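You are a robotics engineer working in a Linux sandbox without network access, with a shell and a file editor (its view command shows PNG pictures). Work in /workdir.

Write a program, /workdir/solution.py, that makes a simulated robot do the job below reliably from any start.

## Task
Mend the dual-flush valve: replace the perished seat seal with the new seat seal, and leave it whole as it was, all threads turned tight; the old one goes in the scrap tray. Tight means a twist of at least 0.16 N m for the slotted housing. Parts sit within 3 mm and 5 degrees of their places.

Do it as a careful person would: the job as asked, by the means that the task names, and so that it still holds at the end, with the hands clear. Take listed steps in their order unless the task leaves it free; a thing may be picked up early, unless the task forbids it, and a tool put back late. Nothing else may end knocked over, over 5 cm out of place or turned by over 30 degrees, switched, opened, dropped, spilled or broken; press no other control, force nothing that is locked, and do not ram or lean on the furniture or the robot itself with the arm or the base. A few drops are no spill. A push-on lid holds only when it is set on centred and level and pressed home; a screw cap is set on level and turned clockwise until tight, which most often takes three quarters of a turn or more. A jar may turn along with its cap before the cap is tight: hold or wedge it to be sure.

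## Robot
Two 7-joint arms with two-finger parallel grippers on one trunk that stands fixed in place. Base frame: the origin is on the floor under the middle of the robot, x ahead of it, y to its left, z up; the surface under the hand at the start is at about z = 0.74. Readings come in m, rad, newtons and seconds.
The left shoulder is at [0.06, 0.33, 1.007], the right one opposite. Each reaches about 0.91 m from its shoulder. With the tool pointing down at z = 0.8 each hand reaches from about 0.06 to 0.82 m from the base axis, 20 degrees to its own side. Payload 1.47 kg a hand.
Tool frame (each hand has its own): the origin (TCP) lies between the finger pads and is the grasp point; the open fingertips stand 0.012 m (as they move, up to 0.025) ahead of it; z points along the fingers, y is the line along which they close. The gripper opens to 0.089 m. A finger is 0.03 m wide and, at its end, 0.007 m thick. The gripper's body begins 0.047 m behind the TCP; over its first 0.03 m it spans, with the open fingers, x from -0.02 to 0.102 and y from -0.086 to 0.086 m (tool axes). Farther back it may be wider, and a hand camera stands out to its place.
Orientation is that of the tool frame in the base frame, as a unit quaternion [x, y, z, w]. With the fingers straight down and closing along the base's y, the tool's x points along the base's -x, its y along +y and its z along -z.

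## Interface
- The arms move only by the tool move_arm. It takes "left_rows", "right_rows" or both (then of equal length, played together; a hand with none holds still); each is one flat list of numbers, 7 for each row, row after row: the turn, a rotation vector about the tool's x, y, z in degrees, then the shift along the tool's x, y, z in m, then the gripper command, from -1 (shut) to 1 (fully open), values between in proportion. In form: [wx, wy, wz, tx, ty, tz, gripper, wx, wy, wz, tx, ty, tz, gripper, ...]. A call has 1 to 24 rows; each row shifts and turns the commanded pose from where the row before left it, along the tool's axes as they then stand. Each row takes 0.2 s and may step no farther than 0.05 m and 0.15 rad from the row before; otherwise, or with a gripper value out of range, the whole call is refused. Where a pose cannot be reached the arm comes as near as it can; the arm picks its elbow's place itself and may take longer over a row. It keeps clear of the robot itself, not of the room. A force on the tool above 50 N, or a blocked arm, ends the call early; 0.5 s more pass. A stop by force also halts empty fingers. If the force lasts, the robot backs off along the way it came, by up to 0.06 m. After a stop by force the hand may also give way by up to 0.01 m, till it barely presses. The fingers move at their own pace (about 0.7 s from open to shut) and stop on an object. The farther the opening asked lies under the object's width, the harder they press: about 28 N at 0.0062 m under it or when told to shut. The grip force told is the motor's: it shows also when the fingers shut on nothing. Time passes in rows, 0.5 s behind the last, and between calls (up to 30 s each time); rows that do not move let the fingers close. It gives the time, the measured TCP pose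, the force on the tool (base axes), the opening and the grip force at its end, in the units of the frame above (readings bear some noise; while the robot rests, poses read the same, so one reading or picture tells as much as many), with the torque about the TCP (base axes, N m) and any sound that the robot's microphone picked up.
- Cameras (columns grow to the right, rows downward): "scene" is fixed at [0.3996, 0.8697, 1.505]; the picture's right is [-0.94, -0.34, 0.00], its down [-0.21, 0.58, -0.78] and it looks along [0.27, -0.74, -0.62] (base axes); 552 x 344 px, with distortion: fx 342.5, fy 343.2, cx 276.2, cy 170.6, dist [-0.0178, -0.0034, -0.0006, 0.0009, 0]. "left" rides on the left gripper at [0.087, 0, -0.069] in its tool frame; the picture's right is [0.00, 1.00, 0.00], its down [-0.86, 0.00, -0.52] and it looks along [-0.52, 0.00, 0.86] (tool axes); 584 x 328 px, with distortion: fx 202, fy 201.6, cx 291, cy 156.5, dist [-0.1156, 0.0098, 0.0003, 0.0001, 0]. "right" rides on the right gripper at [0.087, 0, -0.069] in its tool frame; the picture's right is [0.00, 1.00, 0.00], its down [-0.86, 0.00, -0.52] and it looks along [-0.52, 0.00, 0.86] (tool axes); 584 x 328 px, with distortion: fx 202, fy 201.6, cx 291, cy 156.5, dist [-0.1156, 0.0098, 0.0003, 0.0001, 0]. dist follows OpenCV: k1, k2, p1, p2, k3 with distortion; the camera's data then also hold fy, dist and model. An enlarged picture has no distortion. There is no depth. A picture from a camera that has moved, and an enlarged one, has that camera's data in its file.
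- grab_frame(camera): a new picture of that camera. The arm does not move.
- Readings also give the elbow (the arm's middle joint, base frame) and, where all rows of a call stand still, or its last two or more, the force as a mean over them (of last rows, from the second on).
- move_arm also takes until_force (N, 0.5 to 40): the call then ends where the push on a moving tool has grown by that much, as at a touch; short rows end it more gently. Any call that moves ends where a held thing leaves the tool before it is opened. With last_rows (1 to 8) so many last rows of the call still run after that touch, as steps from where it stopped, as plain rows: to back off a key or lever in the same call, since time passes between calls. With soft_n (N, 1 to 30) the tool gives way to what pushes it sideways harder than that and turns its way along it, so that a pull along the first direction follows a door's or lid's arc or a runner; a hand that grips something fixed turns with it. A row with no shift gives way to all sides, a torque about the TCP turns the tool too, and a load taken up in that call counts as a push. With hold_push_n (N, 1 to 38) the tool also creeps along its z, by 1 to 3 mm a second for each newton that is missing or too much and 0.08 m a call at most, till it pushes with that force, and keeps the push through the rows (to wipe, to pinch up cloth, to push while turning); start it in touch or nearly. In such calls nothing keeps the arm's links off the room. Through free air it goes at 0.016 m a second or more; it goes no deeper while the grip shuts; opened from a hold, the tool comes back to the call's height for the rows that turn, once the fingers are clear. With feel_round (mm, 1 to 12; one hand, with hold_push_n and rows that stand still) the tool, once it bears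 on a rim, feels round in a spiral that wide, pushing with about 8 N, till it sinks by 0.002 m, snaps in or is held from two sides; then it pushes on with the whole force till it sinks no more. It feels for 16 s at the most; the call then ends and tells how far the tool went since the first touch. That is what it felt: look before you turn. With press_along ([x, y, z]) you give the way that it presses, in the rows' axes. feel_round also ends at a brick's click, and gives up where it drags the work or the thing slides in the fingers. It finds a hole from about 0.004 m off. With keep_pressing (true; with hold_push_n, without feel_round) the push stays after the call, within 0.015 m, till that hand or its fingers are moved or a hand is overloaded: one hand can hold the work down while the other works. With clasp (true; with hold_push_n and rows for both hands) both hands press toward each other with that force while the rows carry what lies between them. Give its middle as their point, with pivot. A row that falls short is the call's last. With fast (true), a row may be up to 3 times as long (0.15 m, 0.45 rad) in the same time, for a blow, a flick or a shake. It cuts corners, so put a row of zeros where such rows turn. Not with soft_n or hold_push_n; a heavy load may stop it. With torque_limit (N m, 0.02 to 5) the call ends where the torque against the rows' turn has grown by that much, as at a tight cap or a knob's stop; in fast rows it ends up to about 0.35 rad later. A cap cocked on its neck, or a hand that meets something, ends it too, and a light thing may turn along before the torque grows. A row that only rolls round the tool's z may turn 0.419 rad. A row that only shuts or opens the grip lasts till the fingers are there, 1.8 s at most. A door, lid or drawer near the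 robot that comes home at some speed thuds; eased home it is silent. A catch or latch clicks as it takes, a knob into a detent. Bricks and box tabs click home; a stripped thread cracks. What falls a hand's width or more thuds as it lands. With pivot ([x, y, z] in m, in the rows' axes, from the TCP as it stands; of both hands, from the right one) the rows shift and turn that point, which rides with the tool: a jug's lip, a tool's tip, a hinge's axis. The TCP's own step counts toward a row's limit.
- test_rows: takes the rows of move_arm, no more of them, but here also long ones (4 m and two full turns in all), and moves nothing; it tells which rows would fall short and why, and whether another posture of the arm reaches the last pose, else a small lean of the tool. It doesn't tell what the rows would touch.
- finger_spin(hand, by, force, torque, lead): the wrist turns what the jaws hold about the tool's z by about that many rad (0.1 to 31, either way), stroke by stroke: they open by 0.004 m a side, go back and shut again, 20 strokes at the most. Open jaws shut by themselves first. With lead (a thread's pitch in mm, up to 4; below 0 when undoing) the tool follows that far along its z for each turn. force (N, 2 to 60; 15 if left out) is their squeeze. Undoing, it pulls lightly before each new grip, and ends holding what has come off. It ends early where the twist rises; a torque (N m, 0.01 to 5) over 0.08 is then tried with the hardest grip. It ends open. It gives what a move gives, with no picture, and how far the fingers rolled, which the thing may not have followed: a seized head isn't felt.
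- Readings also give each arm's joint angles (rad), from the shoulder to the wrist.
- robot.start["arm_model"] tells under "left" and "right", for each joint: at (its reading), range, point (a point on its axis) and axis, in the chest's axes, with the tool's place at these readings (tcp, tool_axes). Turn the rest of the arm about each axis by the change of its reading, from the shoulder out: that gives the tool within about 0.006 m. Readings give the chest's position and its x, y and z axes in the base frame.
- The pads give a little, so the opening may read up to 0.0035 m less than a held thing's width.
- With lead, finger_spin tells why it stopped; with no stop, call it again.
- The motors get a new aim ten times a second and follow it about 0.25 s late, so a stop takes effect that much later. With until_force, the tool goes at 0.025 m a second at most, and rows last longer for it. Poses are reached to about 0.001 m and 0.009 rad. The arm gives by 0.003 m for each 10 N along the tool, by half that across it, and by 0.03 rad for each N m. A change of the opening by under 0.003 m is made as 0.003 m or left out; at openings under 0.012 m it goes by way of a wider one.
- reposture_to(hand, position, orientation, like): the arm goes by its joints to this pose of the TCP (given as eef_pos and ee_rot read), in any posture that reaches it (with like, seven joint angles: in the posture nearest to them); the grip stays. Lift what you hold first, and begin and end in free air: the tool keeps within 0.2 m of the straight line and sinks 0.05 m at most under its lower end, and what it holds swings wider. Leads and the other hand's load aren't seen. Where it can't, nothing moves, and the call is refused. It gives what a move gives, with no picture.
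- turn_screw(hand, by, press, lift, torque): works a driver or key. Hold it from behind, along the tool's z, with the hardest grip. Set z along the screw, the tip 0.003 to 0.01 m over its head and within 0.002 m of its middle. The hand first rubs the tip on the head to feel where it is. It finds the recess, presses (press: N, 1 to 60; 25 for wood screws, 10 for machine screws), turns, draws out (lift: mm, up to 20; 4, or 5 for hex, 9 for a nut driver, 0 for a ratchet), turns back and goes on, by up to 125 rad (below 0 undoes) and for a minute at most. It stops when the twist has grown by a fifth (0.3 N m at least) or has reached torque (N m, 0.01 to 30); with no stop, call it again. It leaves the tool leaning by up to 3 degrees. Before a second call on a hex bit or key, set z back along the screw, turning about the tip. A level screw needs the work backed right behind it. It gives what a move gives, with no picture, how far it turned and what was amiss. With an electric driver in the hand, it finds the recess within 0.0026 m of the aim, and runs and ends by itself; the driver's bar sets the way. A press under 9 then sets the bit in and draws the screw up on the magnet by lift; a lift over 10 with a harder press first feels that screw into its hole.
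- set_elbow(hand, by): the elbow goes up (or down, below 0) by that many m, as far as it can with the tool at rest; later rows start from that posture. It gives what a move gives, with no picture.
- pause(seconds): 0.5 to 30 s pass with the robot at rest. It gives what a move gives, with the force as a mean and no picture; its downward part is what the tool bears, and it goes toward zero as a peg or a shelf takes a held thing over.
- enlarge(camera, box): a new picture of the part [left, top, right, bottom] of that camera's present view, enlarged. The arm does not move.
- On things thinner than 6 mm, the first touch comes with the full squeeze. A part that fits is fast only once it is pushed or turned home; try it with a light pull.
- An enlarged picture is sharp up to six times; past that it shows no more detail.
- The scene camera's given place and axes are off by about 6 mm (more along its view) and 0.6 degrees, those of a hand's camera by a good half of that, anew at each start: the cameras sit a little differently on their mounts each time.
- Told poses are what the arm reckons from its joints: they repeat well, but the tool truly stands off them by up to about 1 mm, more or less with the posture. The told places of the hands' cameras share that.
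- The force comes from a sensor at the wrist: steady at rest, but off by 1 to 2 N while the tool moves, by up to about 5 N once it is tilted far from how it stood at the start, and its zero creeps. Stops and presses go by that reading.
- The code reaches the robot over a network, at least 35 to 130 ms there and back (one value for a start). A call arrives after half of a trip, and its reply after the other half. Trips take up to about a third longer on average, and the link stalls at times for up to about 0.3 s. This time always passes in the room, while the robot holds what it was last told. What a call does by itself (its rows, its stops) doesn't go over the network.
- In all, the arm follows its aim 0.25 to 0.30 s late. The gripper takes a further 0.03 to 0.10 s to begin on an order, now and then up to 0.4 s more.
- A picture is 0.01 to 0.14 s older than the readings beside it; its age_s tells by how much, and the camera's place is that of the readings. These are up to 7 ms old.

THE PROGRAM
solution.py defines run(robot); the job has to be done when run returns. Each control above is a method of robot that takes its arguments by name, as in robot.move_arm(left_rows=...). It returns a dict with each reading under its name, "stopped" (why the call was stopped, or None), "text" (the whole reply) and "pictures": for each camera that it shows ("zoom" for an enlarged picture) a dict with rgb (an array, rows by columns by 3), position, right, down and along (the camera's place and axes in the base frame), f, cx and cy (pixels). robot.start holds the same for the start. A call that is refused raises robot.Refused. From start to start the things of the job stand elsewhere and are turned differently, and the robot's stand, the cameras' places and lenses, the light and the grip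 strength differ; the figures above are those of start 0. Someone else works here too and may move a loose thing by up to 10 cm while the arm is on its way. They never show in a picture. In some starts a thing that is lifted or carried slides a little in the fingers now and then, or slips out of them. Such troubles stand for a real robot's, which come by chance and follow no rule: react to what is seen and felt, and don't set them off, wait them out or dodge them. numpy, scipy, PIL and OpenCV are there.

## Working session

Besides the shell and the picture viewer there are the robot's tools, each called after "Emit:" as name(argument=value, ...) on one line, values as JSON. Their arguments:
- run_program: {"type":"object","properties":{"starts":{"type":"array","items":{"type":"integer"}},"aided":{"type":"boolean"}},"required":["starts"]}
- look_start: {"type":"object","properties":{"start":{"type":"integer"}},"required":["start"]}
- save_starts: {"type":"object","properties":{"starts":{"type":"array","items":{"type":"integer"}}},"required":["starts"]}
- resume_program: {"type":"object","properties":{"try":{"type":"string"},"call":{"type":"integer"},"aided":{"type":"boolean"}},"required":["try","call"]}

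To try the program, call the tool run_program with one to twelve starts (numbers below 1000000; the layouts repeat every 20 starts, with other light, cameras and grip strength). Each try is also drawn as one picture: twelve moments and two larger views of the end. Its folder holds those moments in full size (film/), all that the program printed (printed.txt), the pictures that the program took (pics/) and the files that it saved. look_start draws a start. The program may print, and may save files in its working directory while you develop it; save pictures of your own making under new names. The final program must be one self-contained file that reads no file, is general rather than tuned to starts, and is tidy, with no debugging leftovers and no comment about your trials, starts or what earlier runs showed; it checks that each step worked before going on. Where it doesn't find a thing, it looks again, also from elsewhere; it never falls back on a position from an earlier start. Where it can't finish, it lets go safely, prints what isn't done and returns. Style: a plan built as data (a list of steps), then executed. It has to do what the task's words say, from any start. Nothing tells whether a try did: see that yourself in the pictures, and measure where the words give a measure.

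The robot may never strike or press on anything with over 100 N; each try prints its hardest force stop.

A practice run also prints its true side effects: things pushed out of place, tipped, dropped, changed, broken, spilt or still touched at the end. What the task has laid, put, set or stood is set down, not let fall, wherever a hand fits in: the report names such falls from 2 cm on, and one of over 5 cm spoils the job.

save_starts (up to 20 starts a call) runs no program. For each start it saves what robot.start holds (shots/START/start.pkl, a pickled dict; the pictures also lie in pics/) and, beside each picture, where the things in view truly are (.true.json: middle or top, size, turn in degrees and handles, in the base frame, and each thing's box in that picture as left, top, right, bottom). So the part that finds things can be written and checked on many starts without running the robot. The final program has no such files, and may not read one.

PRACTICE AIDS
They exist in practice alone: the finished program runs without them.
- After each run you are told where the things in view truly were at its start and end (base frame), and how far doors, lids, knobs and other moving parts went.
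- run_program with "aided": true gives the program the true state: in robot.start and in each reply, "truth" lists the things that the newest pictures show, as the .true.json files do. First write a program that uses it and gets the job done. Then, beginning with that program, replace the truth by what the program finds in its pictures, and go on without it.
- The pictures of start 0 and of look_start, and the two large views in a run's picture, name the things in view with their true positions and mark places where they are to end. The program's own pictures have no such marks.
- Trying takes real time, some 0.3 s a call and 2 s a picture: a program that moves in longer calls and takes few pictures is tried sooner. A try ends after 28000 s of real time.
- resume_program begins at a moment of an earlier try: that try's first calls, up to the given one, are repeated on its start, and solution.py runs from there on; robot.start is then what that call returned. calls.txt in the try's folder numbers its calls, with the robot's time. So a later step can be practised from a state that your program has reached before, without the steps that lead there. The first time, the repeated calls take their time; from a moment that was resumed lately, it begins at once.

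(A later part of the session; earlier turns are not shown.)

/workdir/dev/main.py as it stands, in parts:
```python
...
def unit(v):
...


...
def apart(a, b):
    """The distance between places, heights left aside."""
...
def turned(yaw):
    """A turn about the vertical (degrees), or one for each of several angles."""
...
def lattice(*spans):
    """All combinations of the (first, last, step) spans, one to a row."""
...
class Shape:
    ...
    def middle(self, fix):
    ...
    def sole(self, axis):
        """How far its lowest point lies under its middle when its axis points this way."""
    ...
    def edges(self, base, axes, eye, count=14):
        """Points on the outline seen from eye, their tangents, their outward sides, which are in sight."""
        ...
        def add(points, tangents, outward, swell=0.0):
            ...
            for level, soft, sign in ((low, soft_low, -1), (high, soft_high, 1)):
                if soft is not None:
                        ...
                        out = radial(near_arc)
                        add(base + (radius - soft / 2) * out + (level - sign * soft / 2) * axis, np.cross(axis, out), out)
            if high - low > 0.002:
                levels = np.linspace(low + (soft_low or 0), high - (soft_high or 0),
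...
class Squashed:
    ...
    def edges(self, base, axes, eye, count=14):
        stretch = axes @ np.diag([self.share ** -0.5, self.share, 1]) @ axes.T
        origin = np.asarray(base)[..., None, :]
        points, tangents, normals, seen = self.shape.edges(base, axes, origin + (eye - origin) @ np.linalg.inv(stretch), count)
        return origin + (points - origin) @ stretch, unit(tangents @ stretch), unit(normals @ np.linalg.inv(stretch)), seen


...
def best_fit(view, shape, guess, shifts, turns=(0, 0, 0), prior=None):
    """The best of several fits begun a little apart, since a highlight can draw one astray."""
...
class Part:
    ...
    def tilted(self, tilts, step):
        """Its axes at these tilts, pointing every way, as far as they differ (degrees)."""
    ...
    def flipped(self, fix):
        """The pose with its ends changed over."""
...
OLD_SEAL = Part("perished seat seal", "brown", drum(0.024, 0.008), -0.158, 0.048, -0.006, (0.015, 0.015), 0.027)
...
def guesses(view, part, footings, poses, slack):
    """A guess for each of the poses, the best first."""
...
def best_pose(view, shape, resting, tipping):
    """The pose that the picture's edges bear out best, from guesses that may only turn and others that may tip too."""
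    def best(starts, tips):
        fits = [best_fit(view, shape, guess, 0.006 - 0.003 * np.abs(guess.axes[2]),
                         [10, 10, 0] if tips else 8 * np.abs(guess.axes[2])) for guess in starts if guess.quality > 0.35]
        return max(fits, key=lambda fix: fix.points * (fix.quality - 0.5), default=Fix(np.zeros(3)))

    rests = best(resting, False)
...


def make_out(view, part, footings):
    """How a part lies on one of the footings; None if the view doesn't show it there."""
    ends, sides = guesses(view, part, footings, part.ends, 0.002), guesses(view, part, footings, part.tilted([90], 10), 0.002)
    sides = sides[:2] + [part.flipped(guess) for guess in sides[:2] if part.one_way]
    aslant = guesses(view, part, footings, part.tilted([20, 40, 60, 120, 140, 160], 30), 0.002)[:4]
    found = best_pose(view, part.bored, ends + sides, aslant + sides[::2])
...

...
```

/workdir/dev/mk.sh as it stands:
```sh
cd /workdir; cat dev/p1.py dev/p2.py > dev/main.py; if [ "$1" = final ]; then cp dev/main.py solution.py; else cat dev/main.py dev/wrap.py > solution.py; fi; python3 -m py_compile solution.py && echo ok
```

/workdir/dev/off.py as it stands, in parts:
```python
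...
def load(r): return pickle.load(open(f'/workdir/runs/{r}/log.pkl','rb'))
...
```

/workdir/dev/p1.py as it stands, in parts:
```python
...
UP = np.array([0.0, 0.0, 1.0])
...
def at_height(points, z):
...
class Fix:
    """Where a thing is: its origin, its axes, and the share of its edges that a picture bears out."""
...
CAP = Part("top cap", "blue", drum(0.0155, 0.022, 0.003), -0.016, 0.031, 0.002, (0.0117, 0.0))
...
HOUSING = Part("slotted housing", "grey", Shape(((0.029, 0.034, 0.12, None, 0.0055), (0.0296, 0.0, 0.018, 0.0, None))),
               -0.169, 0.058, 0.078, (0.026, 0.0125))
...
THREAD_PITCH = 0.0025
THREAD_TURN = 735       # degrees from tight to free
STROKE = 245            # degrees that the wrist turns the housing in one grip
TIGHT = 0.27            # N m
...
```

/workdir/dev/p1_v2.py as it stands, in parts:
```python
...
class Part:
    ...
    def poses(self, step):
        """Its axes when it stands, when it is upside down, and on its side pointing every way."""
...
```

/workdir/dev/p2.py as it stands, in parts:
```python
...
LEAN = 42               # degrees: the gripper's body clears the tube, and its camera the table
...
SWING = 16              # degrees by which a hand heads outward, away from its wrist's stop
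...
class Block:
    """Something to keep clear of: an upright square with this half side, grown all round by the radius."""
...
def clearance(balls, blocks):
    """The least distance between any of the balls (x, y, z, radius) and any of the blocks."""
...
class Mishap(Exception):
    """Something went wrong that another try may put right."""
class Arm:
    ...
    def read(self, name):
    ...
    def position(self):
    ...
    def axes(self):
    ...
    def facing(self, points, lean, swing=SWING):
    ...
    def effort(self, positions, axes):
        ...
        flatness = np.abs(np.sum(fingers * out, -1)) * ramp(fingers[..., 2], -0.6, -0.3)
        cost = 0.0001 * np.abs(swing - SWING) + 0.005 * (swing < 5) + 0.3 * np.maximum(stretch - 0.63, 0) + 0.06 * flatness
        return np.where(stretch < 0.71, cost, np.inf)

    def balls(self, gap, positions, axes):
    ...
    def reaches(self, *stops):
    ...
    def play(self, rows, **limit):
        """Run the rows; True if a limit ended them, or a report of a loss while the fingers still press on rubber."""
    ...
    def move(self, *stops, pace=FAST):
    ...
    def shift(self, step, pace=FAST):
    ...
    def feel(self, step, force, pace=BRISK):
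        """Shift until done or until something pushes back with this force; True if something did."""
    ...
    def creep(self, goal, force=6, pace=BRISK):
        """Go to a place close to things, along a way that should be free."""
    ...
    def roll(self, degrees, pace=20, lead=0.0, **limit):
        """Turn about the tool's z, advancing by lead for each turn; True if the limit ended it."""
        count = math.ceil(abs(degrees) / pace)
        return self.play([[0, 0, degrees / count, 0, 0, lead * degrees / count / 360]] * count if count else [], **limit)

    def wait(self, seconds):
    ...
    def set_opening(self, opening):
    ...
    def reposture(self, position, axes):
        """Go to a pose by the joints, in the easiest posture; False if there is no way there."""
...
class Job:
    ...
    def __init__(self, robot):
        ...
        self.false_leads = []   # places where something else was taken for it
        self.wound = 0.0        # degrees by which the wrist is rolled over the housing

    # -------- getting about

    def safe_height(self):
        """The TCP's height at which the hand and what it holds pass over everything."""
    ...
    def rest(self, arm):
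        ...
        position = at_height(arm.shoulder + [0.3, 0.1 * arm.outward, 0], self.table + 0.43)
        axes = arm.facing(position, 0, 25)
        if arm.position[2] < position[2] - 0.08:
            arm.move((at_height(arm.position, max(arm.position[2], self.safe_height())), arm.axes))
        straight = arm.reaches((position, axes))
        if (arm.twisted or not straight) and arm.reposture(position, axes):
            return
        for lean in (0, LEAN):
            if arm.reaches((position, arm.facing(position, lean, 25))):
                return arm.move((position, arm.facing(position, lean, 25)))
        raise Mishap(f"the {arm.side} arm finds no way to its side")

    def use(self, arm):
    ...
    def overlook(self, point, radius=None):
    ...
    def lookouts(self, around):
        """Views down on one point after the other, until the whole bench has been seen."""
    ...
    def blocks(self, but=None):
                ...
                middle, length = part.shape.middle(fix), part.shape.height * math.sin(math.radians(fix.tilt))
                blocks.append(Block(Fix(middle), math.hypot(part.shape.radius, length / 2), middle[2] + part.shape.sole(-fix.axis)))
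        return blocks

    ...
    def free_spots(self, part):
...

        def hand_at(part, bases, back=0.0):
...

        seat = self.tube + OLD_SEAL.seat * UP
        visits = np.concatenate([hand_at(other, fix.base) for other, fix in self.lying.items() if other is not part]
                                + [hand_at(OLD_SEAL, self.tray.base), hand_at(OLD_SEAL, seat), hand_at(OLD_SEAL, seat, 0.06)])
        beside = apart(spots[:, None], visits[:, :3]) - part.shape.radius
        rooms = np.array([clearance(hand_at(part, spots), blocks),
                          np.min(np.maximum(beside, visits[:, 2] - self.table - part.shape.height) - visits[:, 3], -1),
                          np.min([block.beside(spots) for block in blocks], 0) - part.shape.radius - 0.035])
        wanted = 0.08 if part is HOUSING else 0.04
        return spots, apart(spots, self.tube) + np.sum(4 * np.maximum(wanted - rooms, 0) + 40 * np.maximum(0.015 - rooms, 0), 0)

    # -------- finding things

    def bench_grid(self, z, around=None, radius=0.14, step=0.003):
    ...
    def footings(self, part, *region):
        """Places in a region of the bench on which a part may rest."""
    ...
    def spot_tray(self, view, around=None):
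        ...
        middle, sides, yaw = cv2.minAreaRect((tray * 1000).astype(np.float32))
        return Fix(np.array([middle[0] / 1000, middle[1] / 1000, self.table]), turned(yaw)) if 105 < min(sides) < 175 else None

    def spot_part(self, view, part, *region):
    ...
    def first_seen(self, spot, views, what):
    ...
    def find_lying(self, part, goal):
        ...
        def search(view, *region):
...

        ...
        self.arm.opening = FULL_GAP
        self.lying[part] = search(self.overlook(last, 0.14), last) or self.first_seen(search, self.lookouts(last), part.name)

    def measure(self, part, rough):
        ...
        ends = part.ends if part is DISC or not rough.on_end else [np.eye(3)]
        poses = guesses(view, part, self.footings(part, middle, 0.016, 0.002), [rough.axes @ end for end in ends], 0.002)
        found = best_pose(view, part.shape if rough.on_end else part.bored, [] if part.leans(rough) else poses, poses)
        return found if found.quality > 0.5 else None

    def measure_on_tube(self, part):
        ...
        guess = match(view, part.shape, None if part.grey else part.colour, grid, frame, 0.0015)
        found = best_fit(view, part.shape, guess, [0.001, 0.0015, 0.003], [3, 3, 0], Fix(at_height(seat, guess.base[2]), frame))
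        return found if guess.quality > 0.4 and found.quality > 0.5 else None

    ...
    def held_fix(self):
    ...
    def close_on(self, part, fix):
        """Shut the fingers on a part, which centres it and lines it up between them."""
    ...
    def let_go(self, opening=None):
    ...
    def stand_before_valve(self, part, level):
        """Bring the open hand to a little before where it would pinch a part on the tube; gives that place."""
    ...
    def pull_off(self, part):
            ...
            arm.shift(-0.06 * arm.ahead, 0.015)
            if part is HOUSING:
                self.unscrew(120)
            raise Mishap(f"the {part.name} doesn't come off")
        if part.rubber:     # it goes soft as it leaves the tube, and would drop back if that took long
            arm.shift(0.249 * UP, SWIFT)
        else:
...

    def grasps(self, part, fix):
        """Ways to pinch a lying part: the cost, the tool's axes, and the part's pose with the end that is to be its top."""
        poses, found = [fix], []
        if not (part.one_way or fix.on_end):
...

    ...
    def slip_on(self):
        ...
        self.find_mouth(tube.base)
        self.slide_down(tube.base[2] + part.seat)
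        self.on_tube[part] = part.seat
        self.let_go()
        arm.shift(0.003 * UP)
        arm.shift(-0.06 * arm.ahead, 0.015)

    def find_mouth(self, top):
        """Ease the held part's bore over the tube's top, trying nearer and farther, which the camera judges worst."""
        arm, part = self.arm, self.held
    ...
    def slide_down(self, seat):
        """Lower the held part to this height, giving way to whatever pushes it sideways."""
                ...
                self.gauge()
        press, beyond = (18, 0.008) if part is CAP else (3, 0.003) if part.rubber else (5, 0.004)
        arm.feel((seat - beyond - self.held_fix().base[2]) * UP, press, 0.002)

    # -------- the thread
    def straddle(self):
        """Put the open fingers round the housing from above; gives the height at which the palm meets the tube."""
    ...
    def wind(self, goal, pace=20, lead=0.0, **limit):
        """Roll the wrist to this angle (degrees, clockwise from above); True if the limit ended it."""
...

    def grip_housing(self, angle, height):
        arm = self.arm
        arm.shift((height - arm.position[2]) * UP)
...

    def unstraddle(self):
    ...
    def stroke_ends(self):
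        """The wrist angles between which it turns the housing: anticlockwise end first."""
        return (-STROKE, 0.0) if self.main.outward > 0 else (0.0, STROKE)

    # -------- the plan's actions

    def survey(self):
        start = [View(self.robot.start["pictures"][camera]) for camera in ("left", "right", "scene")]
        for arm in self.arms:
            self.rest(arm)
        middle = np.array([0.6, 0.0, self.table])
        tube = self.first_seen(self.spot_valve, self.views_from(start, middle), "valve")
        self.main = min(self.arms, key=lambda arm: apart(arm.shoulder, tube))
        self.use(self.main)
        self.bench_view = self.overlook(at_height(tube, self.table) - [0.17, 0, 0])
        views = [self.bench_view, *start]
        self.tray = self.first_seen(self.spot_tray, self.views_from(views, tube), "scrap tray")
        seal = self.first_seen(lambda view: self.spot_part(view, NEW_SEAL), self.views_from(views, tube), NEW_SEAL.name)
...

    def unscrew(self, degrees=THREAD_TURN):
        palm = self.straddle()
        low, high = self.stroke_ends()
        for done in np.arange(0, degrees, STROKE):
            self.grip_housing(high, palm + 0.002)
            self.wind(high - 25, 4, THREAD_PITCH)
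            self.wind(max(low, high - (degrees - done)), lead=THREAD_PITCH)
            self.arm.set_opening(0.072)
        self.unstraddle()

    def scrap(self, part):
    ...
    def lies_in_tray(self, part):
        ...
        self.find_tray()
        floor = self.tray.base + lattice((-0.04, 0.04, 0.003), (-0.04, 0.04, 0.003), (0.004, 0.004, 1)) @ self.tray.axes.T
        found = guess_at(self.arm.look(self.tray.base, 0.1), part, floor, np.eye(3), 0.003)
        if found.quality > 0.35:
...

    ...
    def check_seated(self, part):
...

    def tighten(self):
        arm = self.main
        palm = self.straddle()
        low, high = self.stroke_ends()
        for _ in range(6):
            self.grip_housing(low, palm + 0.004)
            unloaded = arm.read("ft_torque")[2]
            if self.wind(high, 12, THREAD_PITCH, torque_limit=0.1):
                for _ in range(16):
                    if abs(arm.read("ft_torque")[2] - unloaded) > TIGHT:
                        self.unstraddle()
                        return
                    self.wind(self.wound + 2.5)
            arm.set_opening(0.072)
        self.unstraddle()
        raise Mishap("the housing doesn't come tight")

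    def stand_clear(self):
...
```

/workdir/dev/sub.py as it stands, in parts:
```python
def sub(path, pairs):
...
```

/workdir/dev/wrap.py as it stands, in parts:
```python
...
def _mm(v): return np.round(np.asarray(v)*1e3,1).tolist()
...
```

```bash
cd /workdir; cat dev/mkr.py; cat dev/x9.py; cat dev/sub.py; python3 - <<'E'
import pickle
C=pickle.load(open('/workdir/runs/034_start61/calls.pkl','rb'))
print(repr(C[28][3]['heard'])); print(C[28][3]['text'])
C=pickle.load(open('/workdir/runs/034_start66/calls.pkl','rb'))
print([c[3]['heard'] for c in C if 'heard' in c[3]])
E
```

```text
import pickle,base64,zlib,sys
S=pickle.load(open(f'/workdir/runs/{sys.argv[1]}/states.pkl','rb')); s=[x for x in S if sys.argv[2] in x['title']][0]
for a in s['arms'].values(): a['frame']=dict(a['frame'],rgb=a['frame']['rgb']*0)
R=lambda f:open('/workdir/dev/'+f).read()
open('/workdir/solution.py','w').write(R('p1.py')+R('p2.py')+'\n_RESUME=%r\n'%base64.b64encode(zlib.compress(pickle.dumps(s)))+R('wrap.py')+(R(sys.argv[3]) if len(sys.argv)>3 else ''))
print(s['title'],'call',s['call'])

def _probe(job):
    arm=job.main; palm=job.straddle(); low,high=job.stroke_ends(); mid=(low+high)/2
    job.grip_housing(mid,palm+0.003)
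    def note():
        r=job.robot.grab_frame(camera='scene'); t=_T['slotted housing']; s=_T.get('repair stand',{})
        print('wound',round(job.wound-mid,1),'T',arm.read('ft_torque')[2],'yaw',t['yaw'],'z',t['centre'][2],'stand',s.get('yaw'),arm.reading.get('heard',''),arm.reading['stopped'])
    note()
    for i in range(20): job.wind(job.wound-2.5); note()
    for i in range(45):
        job.wind(job.wound+2.5); note()
        if abs(arm.read('ft_torque')[2])>1.2: break
    job.unstraddle()
PLAN=PLAN[:3]+[('probe',_probe)]
def sub(path, pairs):
    s=open(path).read()
    for a,b in pairs:
        assert s.count(a)==1,(s.count(a),a)
        s=s.replace(a,b)
    open(path,'w').write(s)
'pop'
t: 26.3
left_eef_pos: [0.3605, 0.4287, 1.1696]
left_ee_rot: [-0.37, 0.929, 0.0, -0.001]
left_contact_force: [-0.2, -0.4, -0.2]
left_ft_torque: [0.06, -0.03, 0.0]
left_finger_gap: 0.0888
left_gripper_force: 0.1
left_joint angles: [0.354, -0.55, -0.428, 1.897, -0.22, 1.747, -2.442]
left_elbow: [-0.0381, 0.389, 1.2821]
right_eef_pos: [0.6557, -0.1898, 1.009]
right_ee_rot: [0.021, 0.934, -0.009, 0.356]
right_contact_force: [-0.1, 0.1, -0.4]
right_ft_torque: [-0.02, -0.05, -0.02]
right_finger_gap: 0.0308
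right_gripper_force: 27.7
right_joint angles: [1.03, 0.12, -0.808, 2.119, -0.449, 0.264, -2.445]
right_elbow: [0.1289, -0.289, 1.2941]
right joints allow a turn about the tool's z of: [6.283, -0.698]
chest position: [-0.0, -0.0002, 1.0069]
chest axes: [[1.0, 0.0, 0.0], [0.0, 1.0, 0.0], [0.0, 0.0, 1.0]]
heard: pop
['pop', 'snap']
```

```bash
cd /workdir; cat > dev/x10.py <<'E'

def _probe(job):
    arm=job.main
    arm.creep(job.stand_before_valve(CAP,CAP.seat)); job.close_on(CAP,Fix(job.tube+CAP.seat*UP))
    def note(tag,r): print(tag,r,_mm(job.held_fix().base[2]-job.tube[2]-CAP.seat),arm.read('contact_force'),arm.reading.get('heard',''),arm.gap)
    def pulls():
        for f in (2,3,4,6,8,12,20):
            r=arm.feel(0.012*UP,f,0.001); note(f'pull {f}',r)
            if arm.reading.get('heard') or not r: break
            arm.shift((job.tube[2]+CAP.seat-job.held_fix().base[2])*UP)
    pulls()
    for f in (6,8,10,12,18,25):
        r=arm.feel(-0.024*UP,f,0.001 if f<18 else 0.002); note(f'press {f}',r)
        if arm.reading.get('heard'): break
    arm.wait(1); note('wait',0)
    pulls()
    r=arm.feel(-0.03*UP,18,0.002); note('press 18',r)
    r=arm.feel(0.008*UP,3,0.001); note('pull 3',r)
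    job.let_go(); arm.shift(0.003*UP); arm.shift(-0.06*arm.ahead,0.015)
    job.check_seated(CAP)
PLAN=PLAN[:1]+[('probe',_probe)]
E
cat dev/p1.py dev/p2.py dev/wrap.py dev/x10.py > solution.py
```

```text
(no output)
```

Emit:
run_program(starts=[48,51,49,45], aided=true)

```text
start 48: the program ran to its end; ended at 95 s after 67 calls; force stops 0; side effects: none; picture: runs/036_start48/film.png
truly, at the start (base frame, m): new seat seal middle [0.659, 0.198, 0.76], turned -94.0 degrees; stop collar middle [0.66, -0.09, 0.934], turned -90.0 degrees; slotted housing middle [0.66, -0.09, 0.865], turned -90.0 degrees; top cap middle [0.66, -0.09, 0.974], turned -90.0 degrees; perished seat seal middle [0.66, -0.09, 0.825], turned -90.0 degrees; scrap top [0.647, -0.344, 0.744], turned -64.0 degrees
truly, at the end (base frame, m): new seat seal middle [0.659, 0.198, 0.76], turned -94.0 degrees; lift disc middle [0.66, -0.09, 0.837], turned -90.0 degrees; stop collar middle [0.66, -0.09, 0.934], turned -90.0 degrees; slotted housing middle [0.66, -0.09, 0.865], turned -90.0 degrees; top cap middle [0.66, -0.09, 0.974], turned -96.0 degrees; perished seat seal middle [0.66, -0.09, 0.825], turned -90.0 degrees; scrap top [0.647, -0.344, 0.744], turned -64.0 degrees; repair stand middle [0.66, -0.09, 0.859], turned -90.0 degrees; scrap tray middle [0.647, -0.344, 0.757], turned -64.0 degrees; dual-flush valve leaflet middle [0.927, 0.001, 0.873], turned -82.0 degrees; new seal board middle [0.649, 0.199, 0.75], turned -94.0 degrees
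The valve is mended.

start 51: the program ran to its end; ended at 73 s after 56 calls; force stops 0; side effects: none; picture: runs/036_start51/film.png
truly, at the start (base frame, m): new seat seal middle [0.625, 0.311, 0.76], turned -71.0 degrees; stop collar middle [0.61, 0.06, 0.934], turned -90.0 degrees; slotted housing middle [0.61, 0.06, 0.865], turned -90.0 degrees; top cap middle [0.61, 0.06, 0.974], turned -90.0 degrees; scrap top [0.628, -0.193, 0.744], turned -88.0 degrees
truly, at the end (base frame, m): new seat seal middle [0.625, 0.311, 0.76], turned -71.0 degrees; lift disc middle [0.61, 0.06, 0.837], turned -90.0 degrees; stop collar middle [0.61, 0.06, 0.934], turned -90.0 degrees; slotted housing middle [0.61, 0.06, 0.865], turned -90.0 degrees; top cap middle [0.61, 0.06, 0.974], turned -89.0 degrees; perished seat seal middle [0.61, 0.06, 0.825], turned -90.0 degrees; scrap top [0.628, -0.193, 0.744], turned -88.0 degrees; repair stand middle [0.61, 0.06, 0.859], turned -90.0 degrees; new seal board middle [0.615, 0.308, 0.75], turned -71.0 degrees; scrap tray middle [0.628, -0.193, 0.757], turned -88.0 degrees; dual-flush valve leaflet middle [0.883, 0.031, 0.873], turned -89.0 degrees
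The valve is mended.

start 49: the program ran to its end; ended at 78 s after 59 calls; force stops 0; side effects: none; picture: runs/036_start49/film.png
truly, at the start (base frame, m): new seat seal middle [0.635, 0.261, 0.76], turned -99.0 degrees; stop collar middle [0.61, -0.04, 0.934], turned -90.0 degrees; slotted housing middle [0.61, -0.04, 0.865], turned -90.0 degrees; top cap middle [0.61, -0.04, 0.974], turned -90.0 degrees; scrap top [0.617, -0.266, 0.744], turned -74.0 degrees
truly, at the end (base frame, m): new seat seal middle [0.635, 0.261, 0.76], turned -99.0 degrees; stop collar middle [0.61, -0.04, 0.934], turned -90.0 degrees; slotted housing middle [0.61, -0.04, 0.865], turned -90.0 degrees; top cap middle [0.61, -0.04, 0.974], turned -90.0 degrees; perished seat seal middle [0.61, -0.04, 0.825], turned -90.0 degrees; scrap top [0.617, -0.266, 0.744], turned -74.0 degrees; repair stand middle [0.61, -0.04, 0.859], turned -90.0 degrees; scrap tray middle [0.617, -0.266, 0.757], turned -74.0 degrees; dual-flush valve leaflet middle [0.876, -0.042, 0.873], turned -97.0 degrees; new seal board middle [0.625, 0.262, 0.75], turned -99.0 degrees
The valve is mended.

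start 45: the program ran to its end; ended at 65 s after 56 calls; force stops 0; side effects: none; picture: runs/036_start45/film.png
truly, at the start (base frame, m): new seat seal middle [0.623, 0.428, 0.76], turned -80.0 degrees; stop collar middle [0.61, 0.16, 0.934], turned -90.0 degrees; slotted housing middle [0.61, 0.16, 0.865], turned -90.0 degrees; top cap middle [0.61, 0.16, 0.974], turned -90.0 degrees; scrap top [0.593, -0.108, 0.744], turned -75.0 degrees
truly, at the end (base frame, m): new seat seal middle [0.623, 0.428, 0.76], turned -80.0 degrees; lift disc middle [0.61, 0.16, 0.837], turned -90.0 degrees; stop collar middle [0.61, 0.16, 0.934], turned -90.0 degrees; slotted housing middle [0.61, 0.16, 0.865], turned -90.0 degrees; top cap middle [0.61, 0.16, 0.974], turned -90.0 degrees; perished seat seal middle [0.61, 0.16, 0.825], turned -90.0 degrees; scrap top [0.593, -0.108, 0.744], turned -75.0 degrees; repair stand middle [0.61, 0.16, 0.859], turned -90.0 degrees; dual-flush valve leaflet middle [0.864, 0.078, 0.873], turned -79.0 degrees; scrap tray middle [0.593, -0.108, 0.757], turned -75.0 degrees; new seal board middle [0.613, 0.427, 0.75], turned -80.0 degrees
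The valve is mended.
```

```bash
cd /workdir; for r in runs/036*; do echo == $r; grep -E '^(pull|press|wait)|level|Trouble' $r/dev.txt; done
```

```text
== runs/036_start45
pull 2 True -0.2 [-0.8 -0.2 -0.4]  0.0308
pull 3 True -0.2 [-0.8 -0.1 -0.4]  0.0308
pull 4 True -0.2 [-1.3  0.  -0.3]  0.0308
pull 6 True 0.8 [-0.4 -0.1  0.9] pop 0.0308
press 6 True 0.8 [-0.2 -0.1  0.5]  0.0308
press 8 True 0.8 [-0.7  0.1  0.7]  0.0308
press 10 True 0.8 [-0.7  0.4  1. ]  0.0308
press 12 True -0.3 [ 1.2 -0.1 -0.2] snap 0.0308
wait 0 -0.3 [ 0.  -0.1 -0.7]  0.0308
pull 2 True -0.3 [-0.5 -0.3 -0.7]  0.0308
pull 3 True -0.3 [-0.5 -0.2 -0.7]  0.0308
pull 4 True -0.3 [-0.6  0.  -0.7]  0.0308
pull 6 True -0.3 [-1.  -0.1 -0.7]  0.0308
pull 8 True -0.3 [-1.9  0.  -0.8]  0.0308
pull 12 True -0.3 [-3.3  0.3 -0.7]  0.0308
pull 20 False 13.4 [-3.2  0.3 -1.7] pop 0.0308
press 18 True -0.2 [-0.1  0.   0.5] snap 0.0308
pull 3 True -0.2 [-0.7 -1.2 -1.4]  0.0308
     level 0.2
== runs/036_start48
pull 2 True 0.1 [0.7 0.5 0.4]  0.0308
pull 3 True 0.1 [-0.2  0.6  0.5]  0.0308
pull 4 True 0.1 [0.4 0.4 0.3]  0.0308
pull 6 True 0.1 [0.6 0.4 0.2]  0.0308
pull 8 True 0.1 [3.  1.6 0.3]  0.0308
pull 12 True 0.1 [-0.6  0.4  0.3]  0.0308
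pull 20 False 0.7 [  7.4   4.4 -13.9]  0.0308
press 6 True 0.0 [0.8 1.5 1.1]  0.0304
press 8 True 0.0 [0.3 1.  0.8]  0.0304
press 10 True -0.1 [0.2 1.1 1.1]  0.0304
press 12 True -0.2 [0.5 1.  0.4]  0.0304
press 18 True -0.4 [0.4 0.8 0.3]  0.0304
press 25 True -0.4 [0.1 0.7 2.2]  0.0304
wait 0 -0.4 [2.5 2.1 2.1]  0.0304
pull 2 True -0.4 [0.6 0.6 1.3]  0.0304
pull 3 True -0.3 [0.3 0.5 0.7]  0.0304
pull 4 True -0.3 [-0.3  0.1  0.5]  0.0304
pull 6 True -0.3 [-0.1  0.5  0.5]  0.0304
pull 8 True -0.3 [-0.3  0.5  0.6]  0.0304
pull 12 True -0.3 [-0.3  0.8  0.3]  0.0304
pull 20 False -0.2 [  7.1   5.1 -14. ]  0.0304
press 18 True -0.3 [0.  0.9 0.5]  0.0304
pull 3 True -0.3 [-0.4  0.9  0.3]  0.0304
     level -0.2
== runs/036_start49
pull 2 True -0.1 [-0.4 -1.4 -0.1]  0.0304
pull 3 True -0.1 [-0.8 -1.1 -0.2]  0.0304
pull 4 True -0.1 [-1.3 -1.7  0. ]  0.0304
pull 6 True 3.7 [-2.8 -2.3  1.1] pop 0.0304
press 6 True 2.4 [-3.  -2.6 -1.1]  0.0304
press 8 True 1.1 [-1.1 -1.9  0.4]  0.0304
press 10 True 1.0 [-1.  -1.   1.4]  0.0304
press 12 True -0.2 [0.2 0.3 1.2] snap 0.0304
wait 0 -0.2 [-0.2  0.6  0.7]  0.0304
pull 2 True -0.2 [-1.  -0.1 -0.8]  0.0304
pull 3 True -0.2 [-1.5 -0.2 -1.6]  0.0304
pull 4 True -0.2 [-1.9 -0.7 -2.3]  0.0304
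pull 6 True -0.2 [-2.3 -1.4 -3.3]  0.0304
pull 8 True -0.2 [-2.8 -1.7 -5.2]  0.0304
pull 12 True -0.1 [-2.7 -2.1 -6.7]  0.0304
pull 20 False 8.5 [-0.1 -0.1  0. ] pop 0.0304
press 18 True -0.1 [0.1 0.1 1.3] snap 0.0304
pull 3 True -0.2 [-0.7  0.3 -0.6]  0.0304
     level -0.4
== runs/036_start51
pull 2 True -0.1 [-1.   0.5  0.7]  0.0304
pull 3 True -0.0 [-1.4  0.4  0.9]  0.0304
pull 4 True -0.0 [-1.4  0.5  0.7]  0.0304
pull 6 True 1.2 [0.  0.6 0.2] pop 0.0304
press 6 True 1.1 [ 0.1 -0.1  1.2]  0.0304
press 8 True 1.1 [-0.6  0.4  1.1]  0.0304
press 10 True 1.1 [-0.6  0.5  1.8]  0.0304
press 12 True 0.0 [0.6 0.3 1. ] snap 0.0304
wait 0 0.0 [-0.1  0.5  0.3]  0.0304
pull 2 True 0.0 [-0.6  0.7  0.2]  0.0304
pull 3 True 0.0 [-0.7  0.7  0.1]  0.0304
pull 4 True 0.0 [-0.9  0.7  0.1]  0.0304
pull 6 True 0.0 [-1.7  0.9  0.3]  0.0304
pull 8 True 0.0 [-2.6  1.1  0.1]  0.0304
pull 12 True 0.0 [-3.4  0.5  0.3]  0.0304
pull 20 False 11.3 [-0.1 -0.3  0. ] pop 0.0304
press 18 True -0.3 [ 0.2 -0.1  0.6] snap 0.0304
pull 3 True -0.3 [-0.3  0.1  0.5]  0.0304
     level -0.2
```

```bash
cd /workdir; for r in runs/03[234]*; do echo -n "$r "; sed -n '/# screw the housing/,/# fit the stop/p' $r/dev.txt | grep -E 'unstraddle|Trouble' | tr '\n' ' '; sed -n '/# fit the stop/,/# press/p' $r/dev.txt | grep -E 'level' | tr '\n' ' '; echo; done
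```

```text
runs/032_start40   unstraddle wound -23.1 T [-0.01 -0.12  0.27] grips 3      level -0.1 
runs/032_start41   unstraddle wound 228.8 T [0.05 0.12 0.32] grips 3      level -0.4 
runs/032_start42   unstraddle wound 226.6 T [-0.07 -0.02  0.29] grips 3      level -0.3 
runs/032_start43 
runs/032_start44   unstraddle wound 222.6 T [-0.05  0.06  0.26] grips 3      level -0.1 
runs/032_start45   unstraddle wound -19.8 T [0.04 0.01 0.3 ] grips 3      level -0.0 
runs/032_start46   unstraddle wound 224.3 T [ 0.04 -0.07  0.27] grips 3      level -0.3 
runs/032_start47   unstraddle wound -22.1 T [ 0.02 -0.11  0.27] grips 3      level -0.1 
runs/032_start48   unstraddle wound 224.6 T [-0.09 -0.03  0.3 ] grips 3      level -0.7 
runs/032_start49   unstraddle wound 225.0 T [-0.05  0.04  0.29] grips 3      level -0.6 
runs/032_start50   unstraddle wound 223.8 T [ 0.08 -0.03  0.27] grips 3      level -0.0 
runs/032_start51   unstraddle wound -19.6 T [ 0.   -0.04  0.29] grips 3      level -0.5 
runs/033_start42   unstraddle wound 223.1 T [-0.05 -0.02  0.25] grips 3      level -0.3 
runs/033_start43   unstraddle wound 225.0 T [-0.01  0.04  0.3 ] grips 3      level 0.2 
runs/033_start46   unstraddle wound 225.6 T [ 0.03 -0.07  0.29] grips 3      level -0.3 
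runs/033_start52   unstraddle wound -24.1 T [0.04 0.07 0.25] grips 3      level -0.1 
runs/033_start53   unstraddle wound -18.3 T [ 0.16 -0.04  0.28] grips 3      level 0.6 
runs/033_start54 
runs/033_start55   unstraddle wound 231.1 T [0.06 0.01 0.54] grips 3      level -0.7 
runs/033_start56   unstraddle wound 224.5 T [-0.02 -0.03  0.27] grips 3      level -0.5 
runs/034_start54   unstraddle wound 222.4 T [-0.09  0.1   0.28] grips 3      level -0.2 
runs/034_start56   unstraddle wound 222.3 T [0.04 0.01 0.25] grips 3      level 0.3 
runs/034_start57   unstraddle wound 222.5 T [-0.01  0.    0.29] grips 3      level -1.0 
runs/034_start58   unstraddle wound -24.2 T [-0.15 -0.06  0.26] grips 3      level -0.9 
runs/034_start59   unstraddle wound 225.0 T [-0.02  0.03  0.29] grips 3      level -0.3 
runs/034_start60   unstraddle wound -19.8 T [-0.02 -0.08  0.29] grips 3      level -0.6 
runs/034_start61   unstraddle wound 222.8 T [-0.04  0.02  0.27] grips 3      level -0.9 
runs/034_start62   unstraddle wound 225.8 T [0.03 0.02 0.31] grips 3      level -0.5 
runs/034_start63   unstraddle wound 220.6 T [-0.05 -0.12  0.25] grips 3      level -0.3 
runs/034_start64   unstraddle wound 223.9 T [-0.05  0.05  0.27] grips 3      level 0.3 
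runs/034_start65   unstraddle wound -19.8 T [ 0.11 -0.05  0.3 ] grips 3      level 0.3 
runs/034_start66   unstraddle wound 224.5 T [-0.07  0.    0.28] grips 3      level -0.1 
```

```bash
cd /workdir; python3 - <<'E'
import sys; sys.path.insert(0,'dev')
from sub import sub
sub('dev/p2.py',[
('''        self.wound = 0.0        # degrees by which the wrist is rolled over the housing
''','''        self.wound = 0.0        # degrees by which the wrist is rolled over the housing
        self.screwed = THREAD_TURN      # degrees by which the housing is screwed on
'''),
('''        axes = arm.facing(position, 0, 25)
        if arm.position[2] < position[2] - 0.08:
            arm.move((at_height(arm.position, max(arm.position[2], self.safe_height())), arm.axes))
        straight = arm.reaches((position, axes))
        if (arm.twisted or not straight) and arm.reposture(position, axes):
            return
        for lean in (0, LEAN):
            if arm.reaches((position, arm.facing(position, lean, 25))):
                return arm.move((position, arm.facing(position, lean, 25)))
        raise Mishap(f"the {arm.side} arm finds no way to its side")
''','''        poses = [(position, arm.facing(position, lean, 25)) for lean in (0, LEAN)]
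        if arm.position[2] < position[2] - 0.08:
            arm.move((at_height(arm.position, max(arm.position[2], self.safe_height())), arm.axes))
        if (arm.twisted or not arm.reaches(poses[0])) and arm.reposture(*poses[0]):
            return
        for pose in poses:
            if arm.reaches(pose):
                arm.move(pose)
                return
        raise Mishap(f"the {arm.side} arm finds no way to its side")
'''),
('''            if part is HOUSING:
                self.unscrew(120)
''','''            if part is HOUSING:
                self.screwed = 120
                self.unscrew()
'''),
('''        self.slide_down(tube.base[2] + part.seat)
        self.on_tube[part] = part.seat
''','''        self.slide_down(tube.base[2] + part.seat)
        if part is CAP:
            self.snap_on()
        else:
            arm.feel((tube.base[2] + part.seat - (0.003 if part.rubber else 0.004) - self.held_fix().base[2]) * UP,
                     3 if part.rubber else 5, 0.002)
        self.on_tube[part] = part.seat
'''),
('''        press, beyond = (18, 0.008) if part is CAP else (3, 0.003) if part.rubber else (5, 0.004)
        arm.feel((seat - beyond - self.held_fix().base[2]) * UP, press, 0.002)
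''','''
    def snap_on(self):
        """Press the held cap home: it must be heard to snap, or else withstand a light pull."""
        arm = self.arm
        for force in (18, 25):
            arm.feel(-0.04 * UP, force, 0.002)
            if "snap" in arm.reading.get("heard", "") or arm.feel(0.008 * UP, 3, 0.001):
                return
        raise Mishap(f"the {CAP.name} doesn't snap on")
'''),
('''    def grip_housing(self, angle, height):
''','''    def turn_housing(self, goal, pace=20, **limit):
        """Wind the gripped housing along its thread; True if the limit ended it."""
        before = self.wound
        try:
            return self.wind(goal, pace, THREAD_PITCH, **limit)
        finally:
            self.screwed += self.wound - before

    def grip_housing(self, angle, height):
'''),
('''    def unscrew(self, degrees=THREAD_TURN):
        palm = self.straddle()
        low, high = self.stroke_ends()
        for done in np.arange(0, degrees, STROKE):
            self.grip_housing(high, palm + 0.002)
            self.wind(high - 25, 4, THREAD_PITCH)
            self.wind(max(low, high - (degrees - done)), lead=THREAD_PITCH)
            self.arm.set_opening(0.072)
        self.unstraddle()
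''','''    def unscrew(self):
        palm = self.straddle()
        low, high = self.stroke_ends()
        while self.screwed > 12:
            self.grip_housing(high, palm + 0.002)
            self.turn_housing(high - min(self.screwed, 25), 4)
            self.turn_housing(max(low, self.wound - self.screwed))
            self.arm.set_opening(0.072)
        self.screwed = 0.0
        self.unstraddle()
'''),
('''    def tighten(self):
        arm = self.main
        palm = self.straddle()
        low, high = self.stroke_ends()
        for _ in range(6):
            self.grip_housing(low, palm + 0.004)
            unloaded = arm.read("ft_torque")[2]
            if self.wind(high, 12, THREAD_PITCH, torque_limit=0.1):
                for _ in range(16):
                    if abs(arm.read("ft_torque")[2] - unloaded) > TIGHT:
                        self.unstraddle()
                        return
                    self.wind(self.wound + 2.5)
            arm.set_opening(0.072)
        self.unstraddle()
        raise Mishap("the housing doesn't come tight")
''','''    def tighten(self):
        """Screw the housing on until the wrist feels it tight, and see that this took the whole thread."""
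        palm = self.straddle()
        tight = any(self.tightening_stroke(palm + 0.004) for _ in range(6))
        self.unstraddle()
        if not tight:
            raise Mishap("the housing doesn't come tight")
        if self.screwed < THREAD_TURN - 180:
            self.screwed += 90
            self.unscrew()
            raise Mishap("the housing binds before it is down")
'''),
('''        return (-STROKE, 0.0) if self.main.outward > 0 else (0.0, STROKE)
''','''        return (-STROKE, 0.0) if self.main.outward > 0 else (0.0, STROKE)

    def tightening_stroke(self, height):
        """Turn the housing clockwise as far as one grip goes; True if it came tight."""
        arm, (low, high) = self.arm, self.stroke_ends()
        self.grip_housing(low, height)
        unloaded = arm.read("ft_torque")[2]
        if self.turn_housing(high, 12, torque_limit=0.1):
            for _ in range(16):
                if abs(arm.read("ft_torque")[2] - unloaded) > TIGHT:
                    return True
                self.wind(self.wound + 2.5)
        arm.set_opening(0.072)
        return False
'''),
])
E
awk 'length>120{print FILENAME": "FNR": "length}' dev/p1.py dev/p2.py; grep -n "slide_down" dev/wrap.py
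```

```text
dev/p1.py: 151: 122
dev/p1.py: 191: 127
dev/p1.py: 192: 123
dev/p1.py: 459: 121
dev/p1.py: 469: 126
dev/p2.py: 171: 123
dev/p2.py: 237: 121
dev/p2.py: 437: 132
dev/p2.py: 475: 126
dev/p2.py: 481: 128
dev/p2.py: 529: 127
dev/p2.py: 589: 125
dev/p2.py: 596: 121
dev/p2.py: 606: 128
dev/p2.py: 697: 124
dev/p2.py: 999: 122
59:_hook('slide_down',lambda j,r,seat:print('  down',_mm(j.held_fix().base[2]-seat),j.arm.read('contact_force'),'stops',sum(1 for c in _CALLS[-25:] if c[1]==_S['step'] and c[3].get('stopped'))))
```

```bash
cd /workdir; python3 - <<'E'
import sys; sys.path.insert(0,'dev')
from sub import sub
sub('dev/p1.py',[
('''                        add(base + (radius - soft / 2) * out + (level - sign * soft / 2) * axis, np.cross(axis, out), out)
''','''                        rim = base + (radius - soft / 2) * out + (level - sign * soft / 2) * axis
                        add(rim, np.cross(axis, out), out)
'''),
('''        origin = np.asarray(base)[..., None, :]
        points, tangents, normals, seen = self.shape.edges(base, axes, origin + (eye - origin) @ np.linalg.inv(stretch), count)
        return origin + (points - origin) @ stretch, unit(tangents @ stretch), unit(normals @ np.linalg.inv(stretch)), seen
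''','''        origin, undo = np.asarray(base)[..., None, :], np.linalg.inv(stretch)
        points, tangents, normals, seen = self.shape.edges(base, axes, origin + (eye - origin) @ undo, count)
        return origin + (points - origin) @ stretch, unit(tangents @ stretch), unit(normals @ undo), seen
'''),
('''    """The pose that the picture's edges bear out best, from guesses that may only turn and others that may tip too."""
    def best(starts, tips):
        fits = [best_fit(view, shape, guess, 0.006 - 0.003 * np.abs(guess.axes[2]),
                         [10, 10, 0] if tips else 8 * np.abs(guess.axes[2])) for guess in starts if guess.quality > 0.35]
''','''    """The pose that the picture's edges bear out best, from guesses that may only turn and others that may tip too."""
    def best(starts, tips):
        fits = [best_fit(view, shape, guess, 0.006 - 0.003 * np.abs(guess.axes[2]),
                         [10, 10, 0] if tips else 8 * np.abs(guess.axes[2]))
                for guess in starts if guess.quality > 0.35]
'''),
('''    ends, sides = guesses(view, part, footings, part.ends, 0.002), guesses(view, part, footings, part.tilted([90], 10), 0.002)
    sides = sides[:2] + [part.flipped(guess) for guess in sides[:2] if part.one_way]
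''','''    ends = guesses(view, part, footings, part.ends, 0.002)
    sides = guesses(view, part, footings, part.tilted([90], 10), 0.002)[:2]
    sides += [part.flipped(guess) for guess in sides if part.one_way]
'''),
])
sub('dev/p2.py',[
('''        cost = 0.0001 * np.abs(swing - SWING) + 0.005 * (swing < 5) + 0.3 * np.maximum(stretch - 0.63, 0) + 0.06 * flatness
        return np.where(stretch < 0.71, cost, np.inf)
''','''        heading = 0.0001 * np.abs(swing - SWING) + 0.005 * (swing < 5)
        return np.where(stretch < 0.71, heading + 0.3 * np.maximum(stretch - 0.63, 0) + 0.06 * flatness, np.inf)
'''),
('''        count = math.ceil(abs(degrees) / pace)
        return self.play([[0, 0, degrees / count, 0, 0, lead * degrees / count / 360]] * count if count else [], **limit)
''','''        count = max(1, math.ceil(abs(degrees) / pace))
        return self.play([[0, 0, degrees / count, 0, 0, lead * degrees / count / 360]] * count, **limit)
'''),
('''                blocks.append(Block(Fix(middle), math.hypot(part.shape.radius, length / 2), middle[2] + part.shape.sole(-fix.axis)))
''','''                top = middle[2] + part.shape.sole(-fix.axis)
                blocks.append(Block(Fix(middle), math.hypot(part.shape.radius, length / 2), top))
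'''),
('''        seat = self.tube + OLD_SEAL.seat * UP
        visits = np.concatenate([hand_at(other, fix.base) for other, fix in self.lying.items() if other is not part]
                                + [hand_at(OLD_SEAL, self.tray.base), hand_at(OLD_SEAL, seat), hand_at(OLD_SEAL, seat, 0.06)])
        beside = apart(spots[:, None], visits[:, :3]) - part.shape.radius
        rooms = np.array([clearance(hand_at(part, spots), blocks),
                          np.min(np.maximum(beside, visits[:, 2] - self.table - part.shape.height) - visits[:, 3], -1),
                          np.min([block.beside(spots) for block in blocks], 0) - part.shape.radius - 0.035])
        wanted = 0.08 if part is HOUSING else 0.04
        return spots, apart(spots, self.tube) + np.sum(4 * np.maximum(wanted - rooms, 0) + 40 * np.maximum(0.015 - rooms, 0), 0)
''','''        seat = self.tube + OLD_SEAL.seat * UP
        visits = np.concatenate([hand_at(other, fix.base) for other, fix in self.lying.items() if other is not part]
                                + [hand_at(OLD_SEAL, self.tray.base)]
                                + [hand_at(OLD_SEAL, seat, back) for back in (0.0, 0.06)])
        beside = apart(spots[:, None], visits[:, :3]) - part.shape.radius
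        rooms = np.array([clearance(hand_at(part, spots), blocks),
                          np.min(np.maximum(beside, visits[:, 2] - self.table - part.shape.height) - visits[:, 3], -1),
                          np.min([block.beside(spots) for block in blocks], 0) - part.shape.radius - 0.035])
        wanted = 0.08 if part is HOUSING else 0.04
        cramp = 4 * np.maximum(wanted - rooms, 0) + 40 * np.maximum(0.015 - rooms, 0)
        return spots, apart(spots, self.tube) + cramp.sum(0)
'''),
('''        return Fix(np.array([middle[0] / 1000, middle[1] / 1000, self.table]), turned(yaw)) if 105 < min(sides) < 175 else None
''','''        return Fix(np.append(np.divide(middle, 1000), self.table), turned(yaw)) if 105 < min(sides) < 175 else None
'''),
('''        self.lying[part] = search(self.overlook(last, 0.14), last) or self.first_seen(search, self.lookouts(last), part.name)
''','''        found = search(self.overlook(last, 0.14), last)
        self.lying[part] = found or self.first_seen(search, self.lookouts(last), part.name)
'''),
('''        poses = guesses(view, part, self.footings(part, middle, 0.016, 0.002), [rough.axes @ end for end in ends], 0.002)
''','''        footings = self.footings(part, middle, 0.016, 0.002)
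        poses = guesses(view, part, footings, [rough.axes @ end for end in ends], 0.002)
'''),
('''        found = best_fit(view, part.shape, guess, [0.001, 0.0015, 0.003], [3, 3, 0], Fix(at_height(seat, guess.base[2]), frame))
''','''        centred = Fix(at_height(seat, guess.base[2]), frame)
        found = best_fit(view, part.shape, guess, [0.001, 0.0015, 0.003], [3, 3, 0], centred)
'''),
('''        """Ways to pinch a lying part: the cost, the tool's axes, and the part's pose with the end that is to be its top."""
''','''        """Ways to pinch a lying part: the cost, the tool's axes, and the part's pose with its future top up."""
'''),
('''        floor = self.tray.base + lattice((-0.04, 0.04, 0.003), (-0.04, 0.04, 0.003), (0.004, 0.004, 1)) @ self.tray.axes.T
''','''        floor = self.tray.base + 0.004 * UP + lattice(*[(-0.04, 0.04, 0.003)] * 2, (0, 0, 1)) @ self.tray.axes.T
'''),
])
E
awk 'length>120{print FILENAME": "FNR": "length}' dev/p1.py dev/p2.py; sh dev/mk.sh; python3 -m pyflakes dev/main.py 2>/dev/null
```

```text
ok
```

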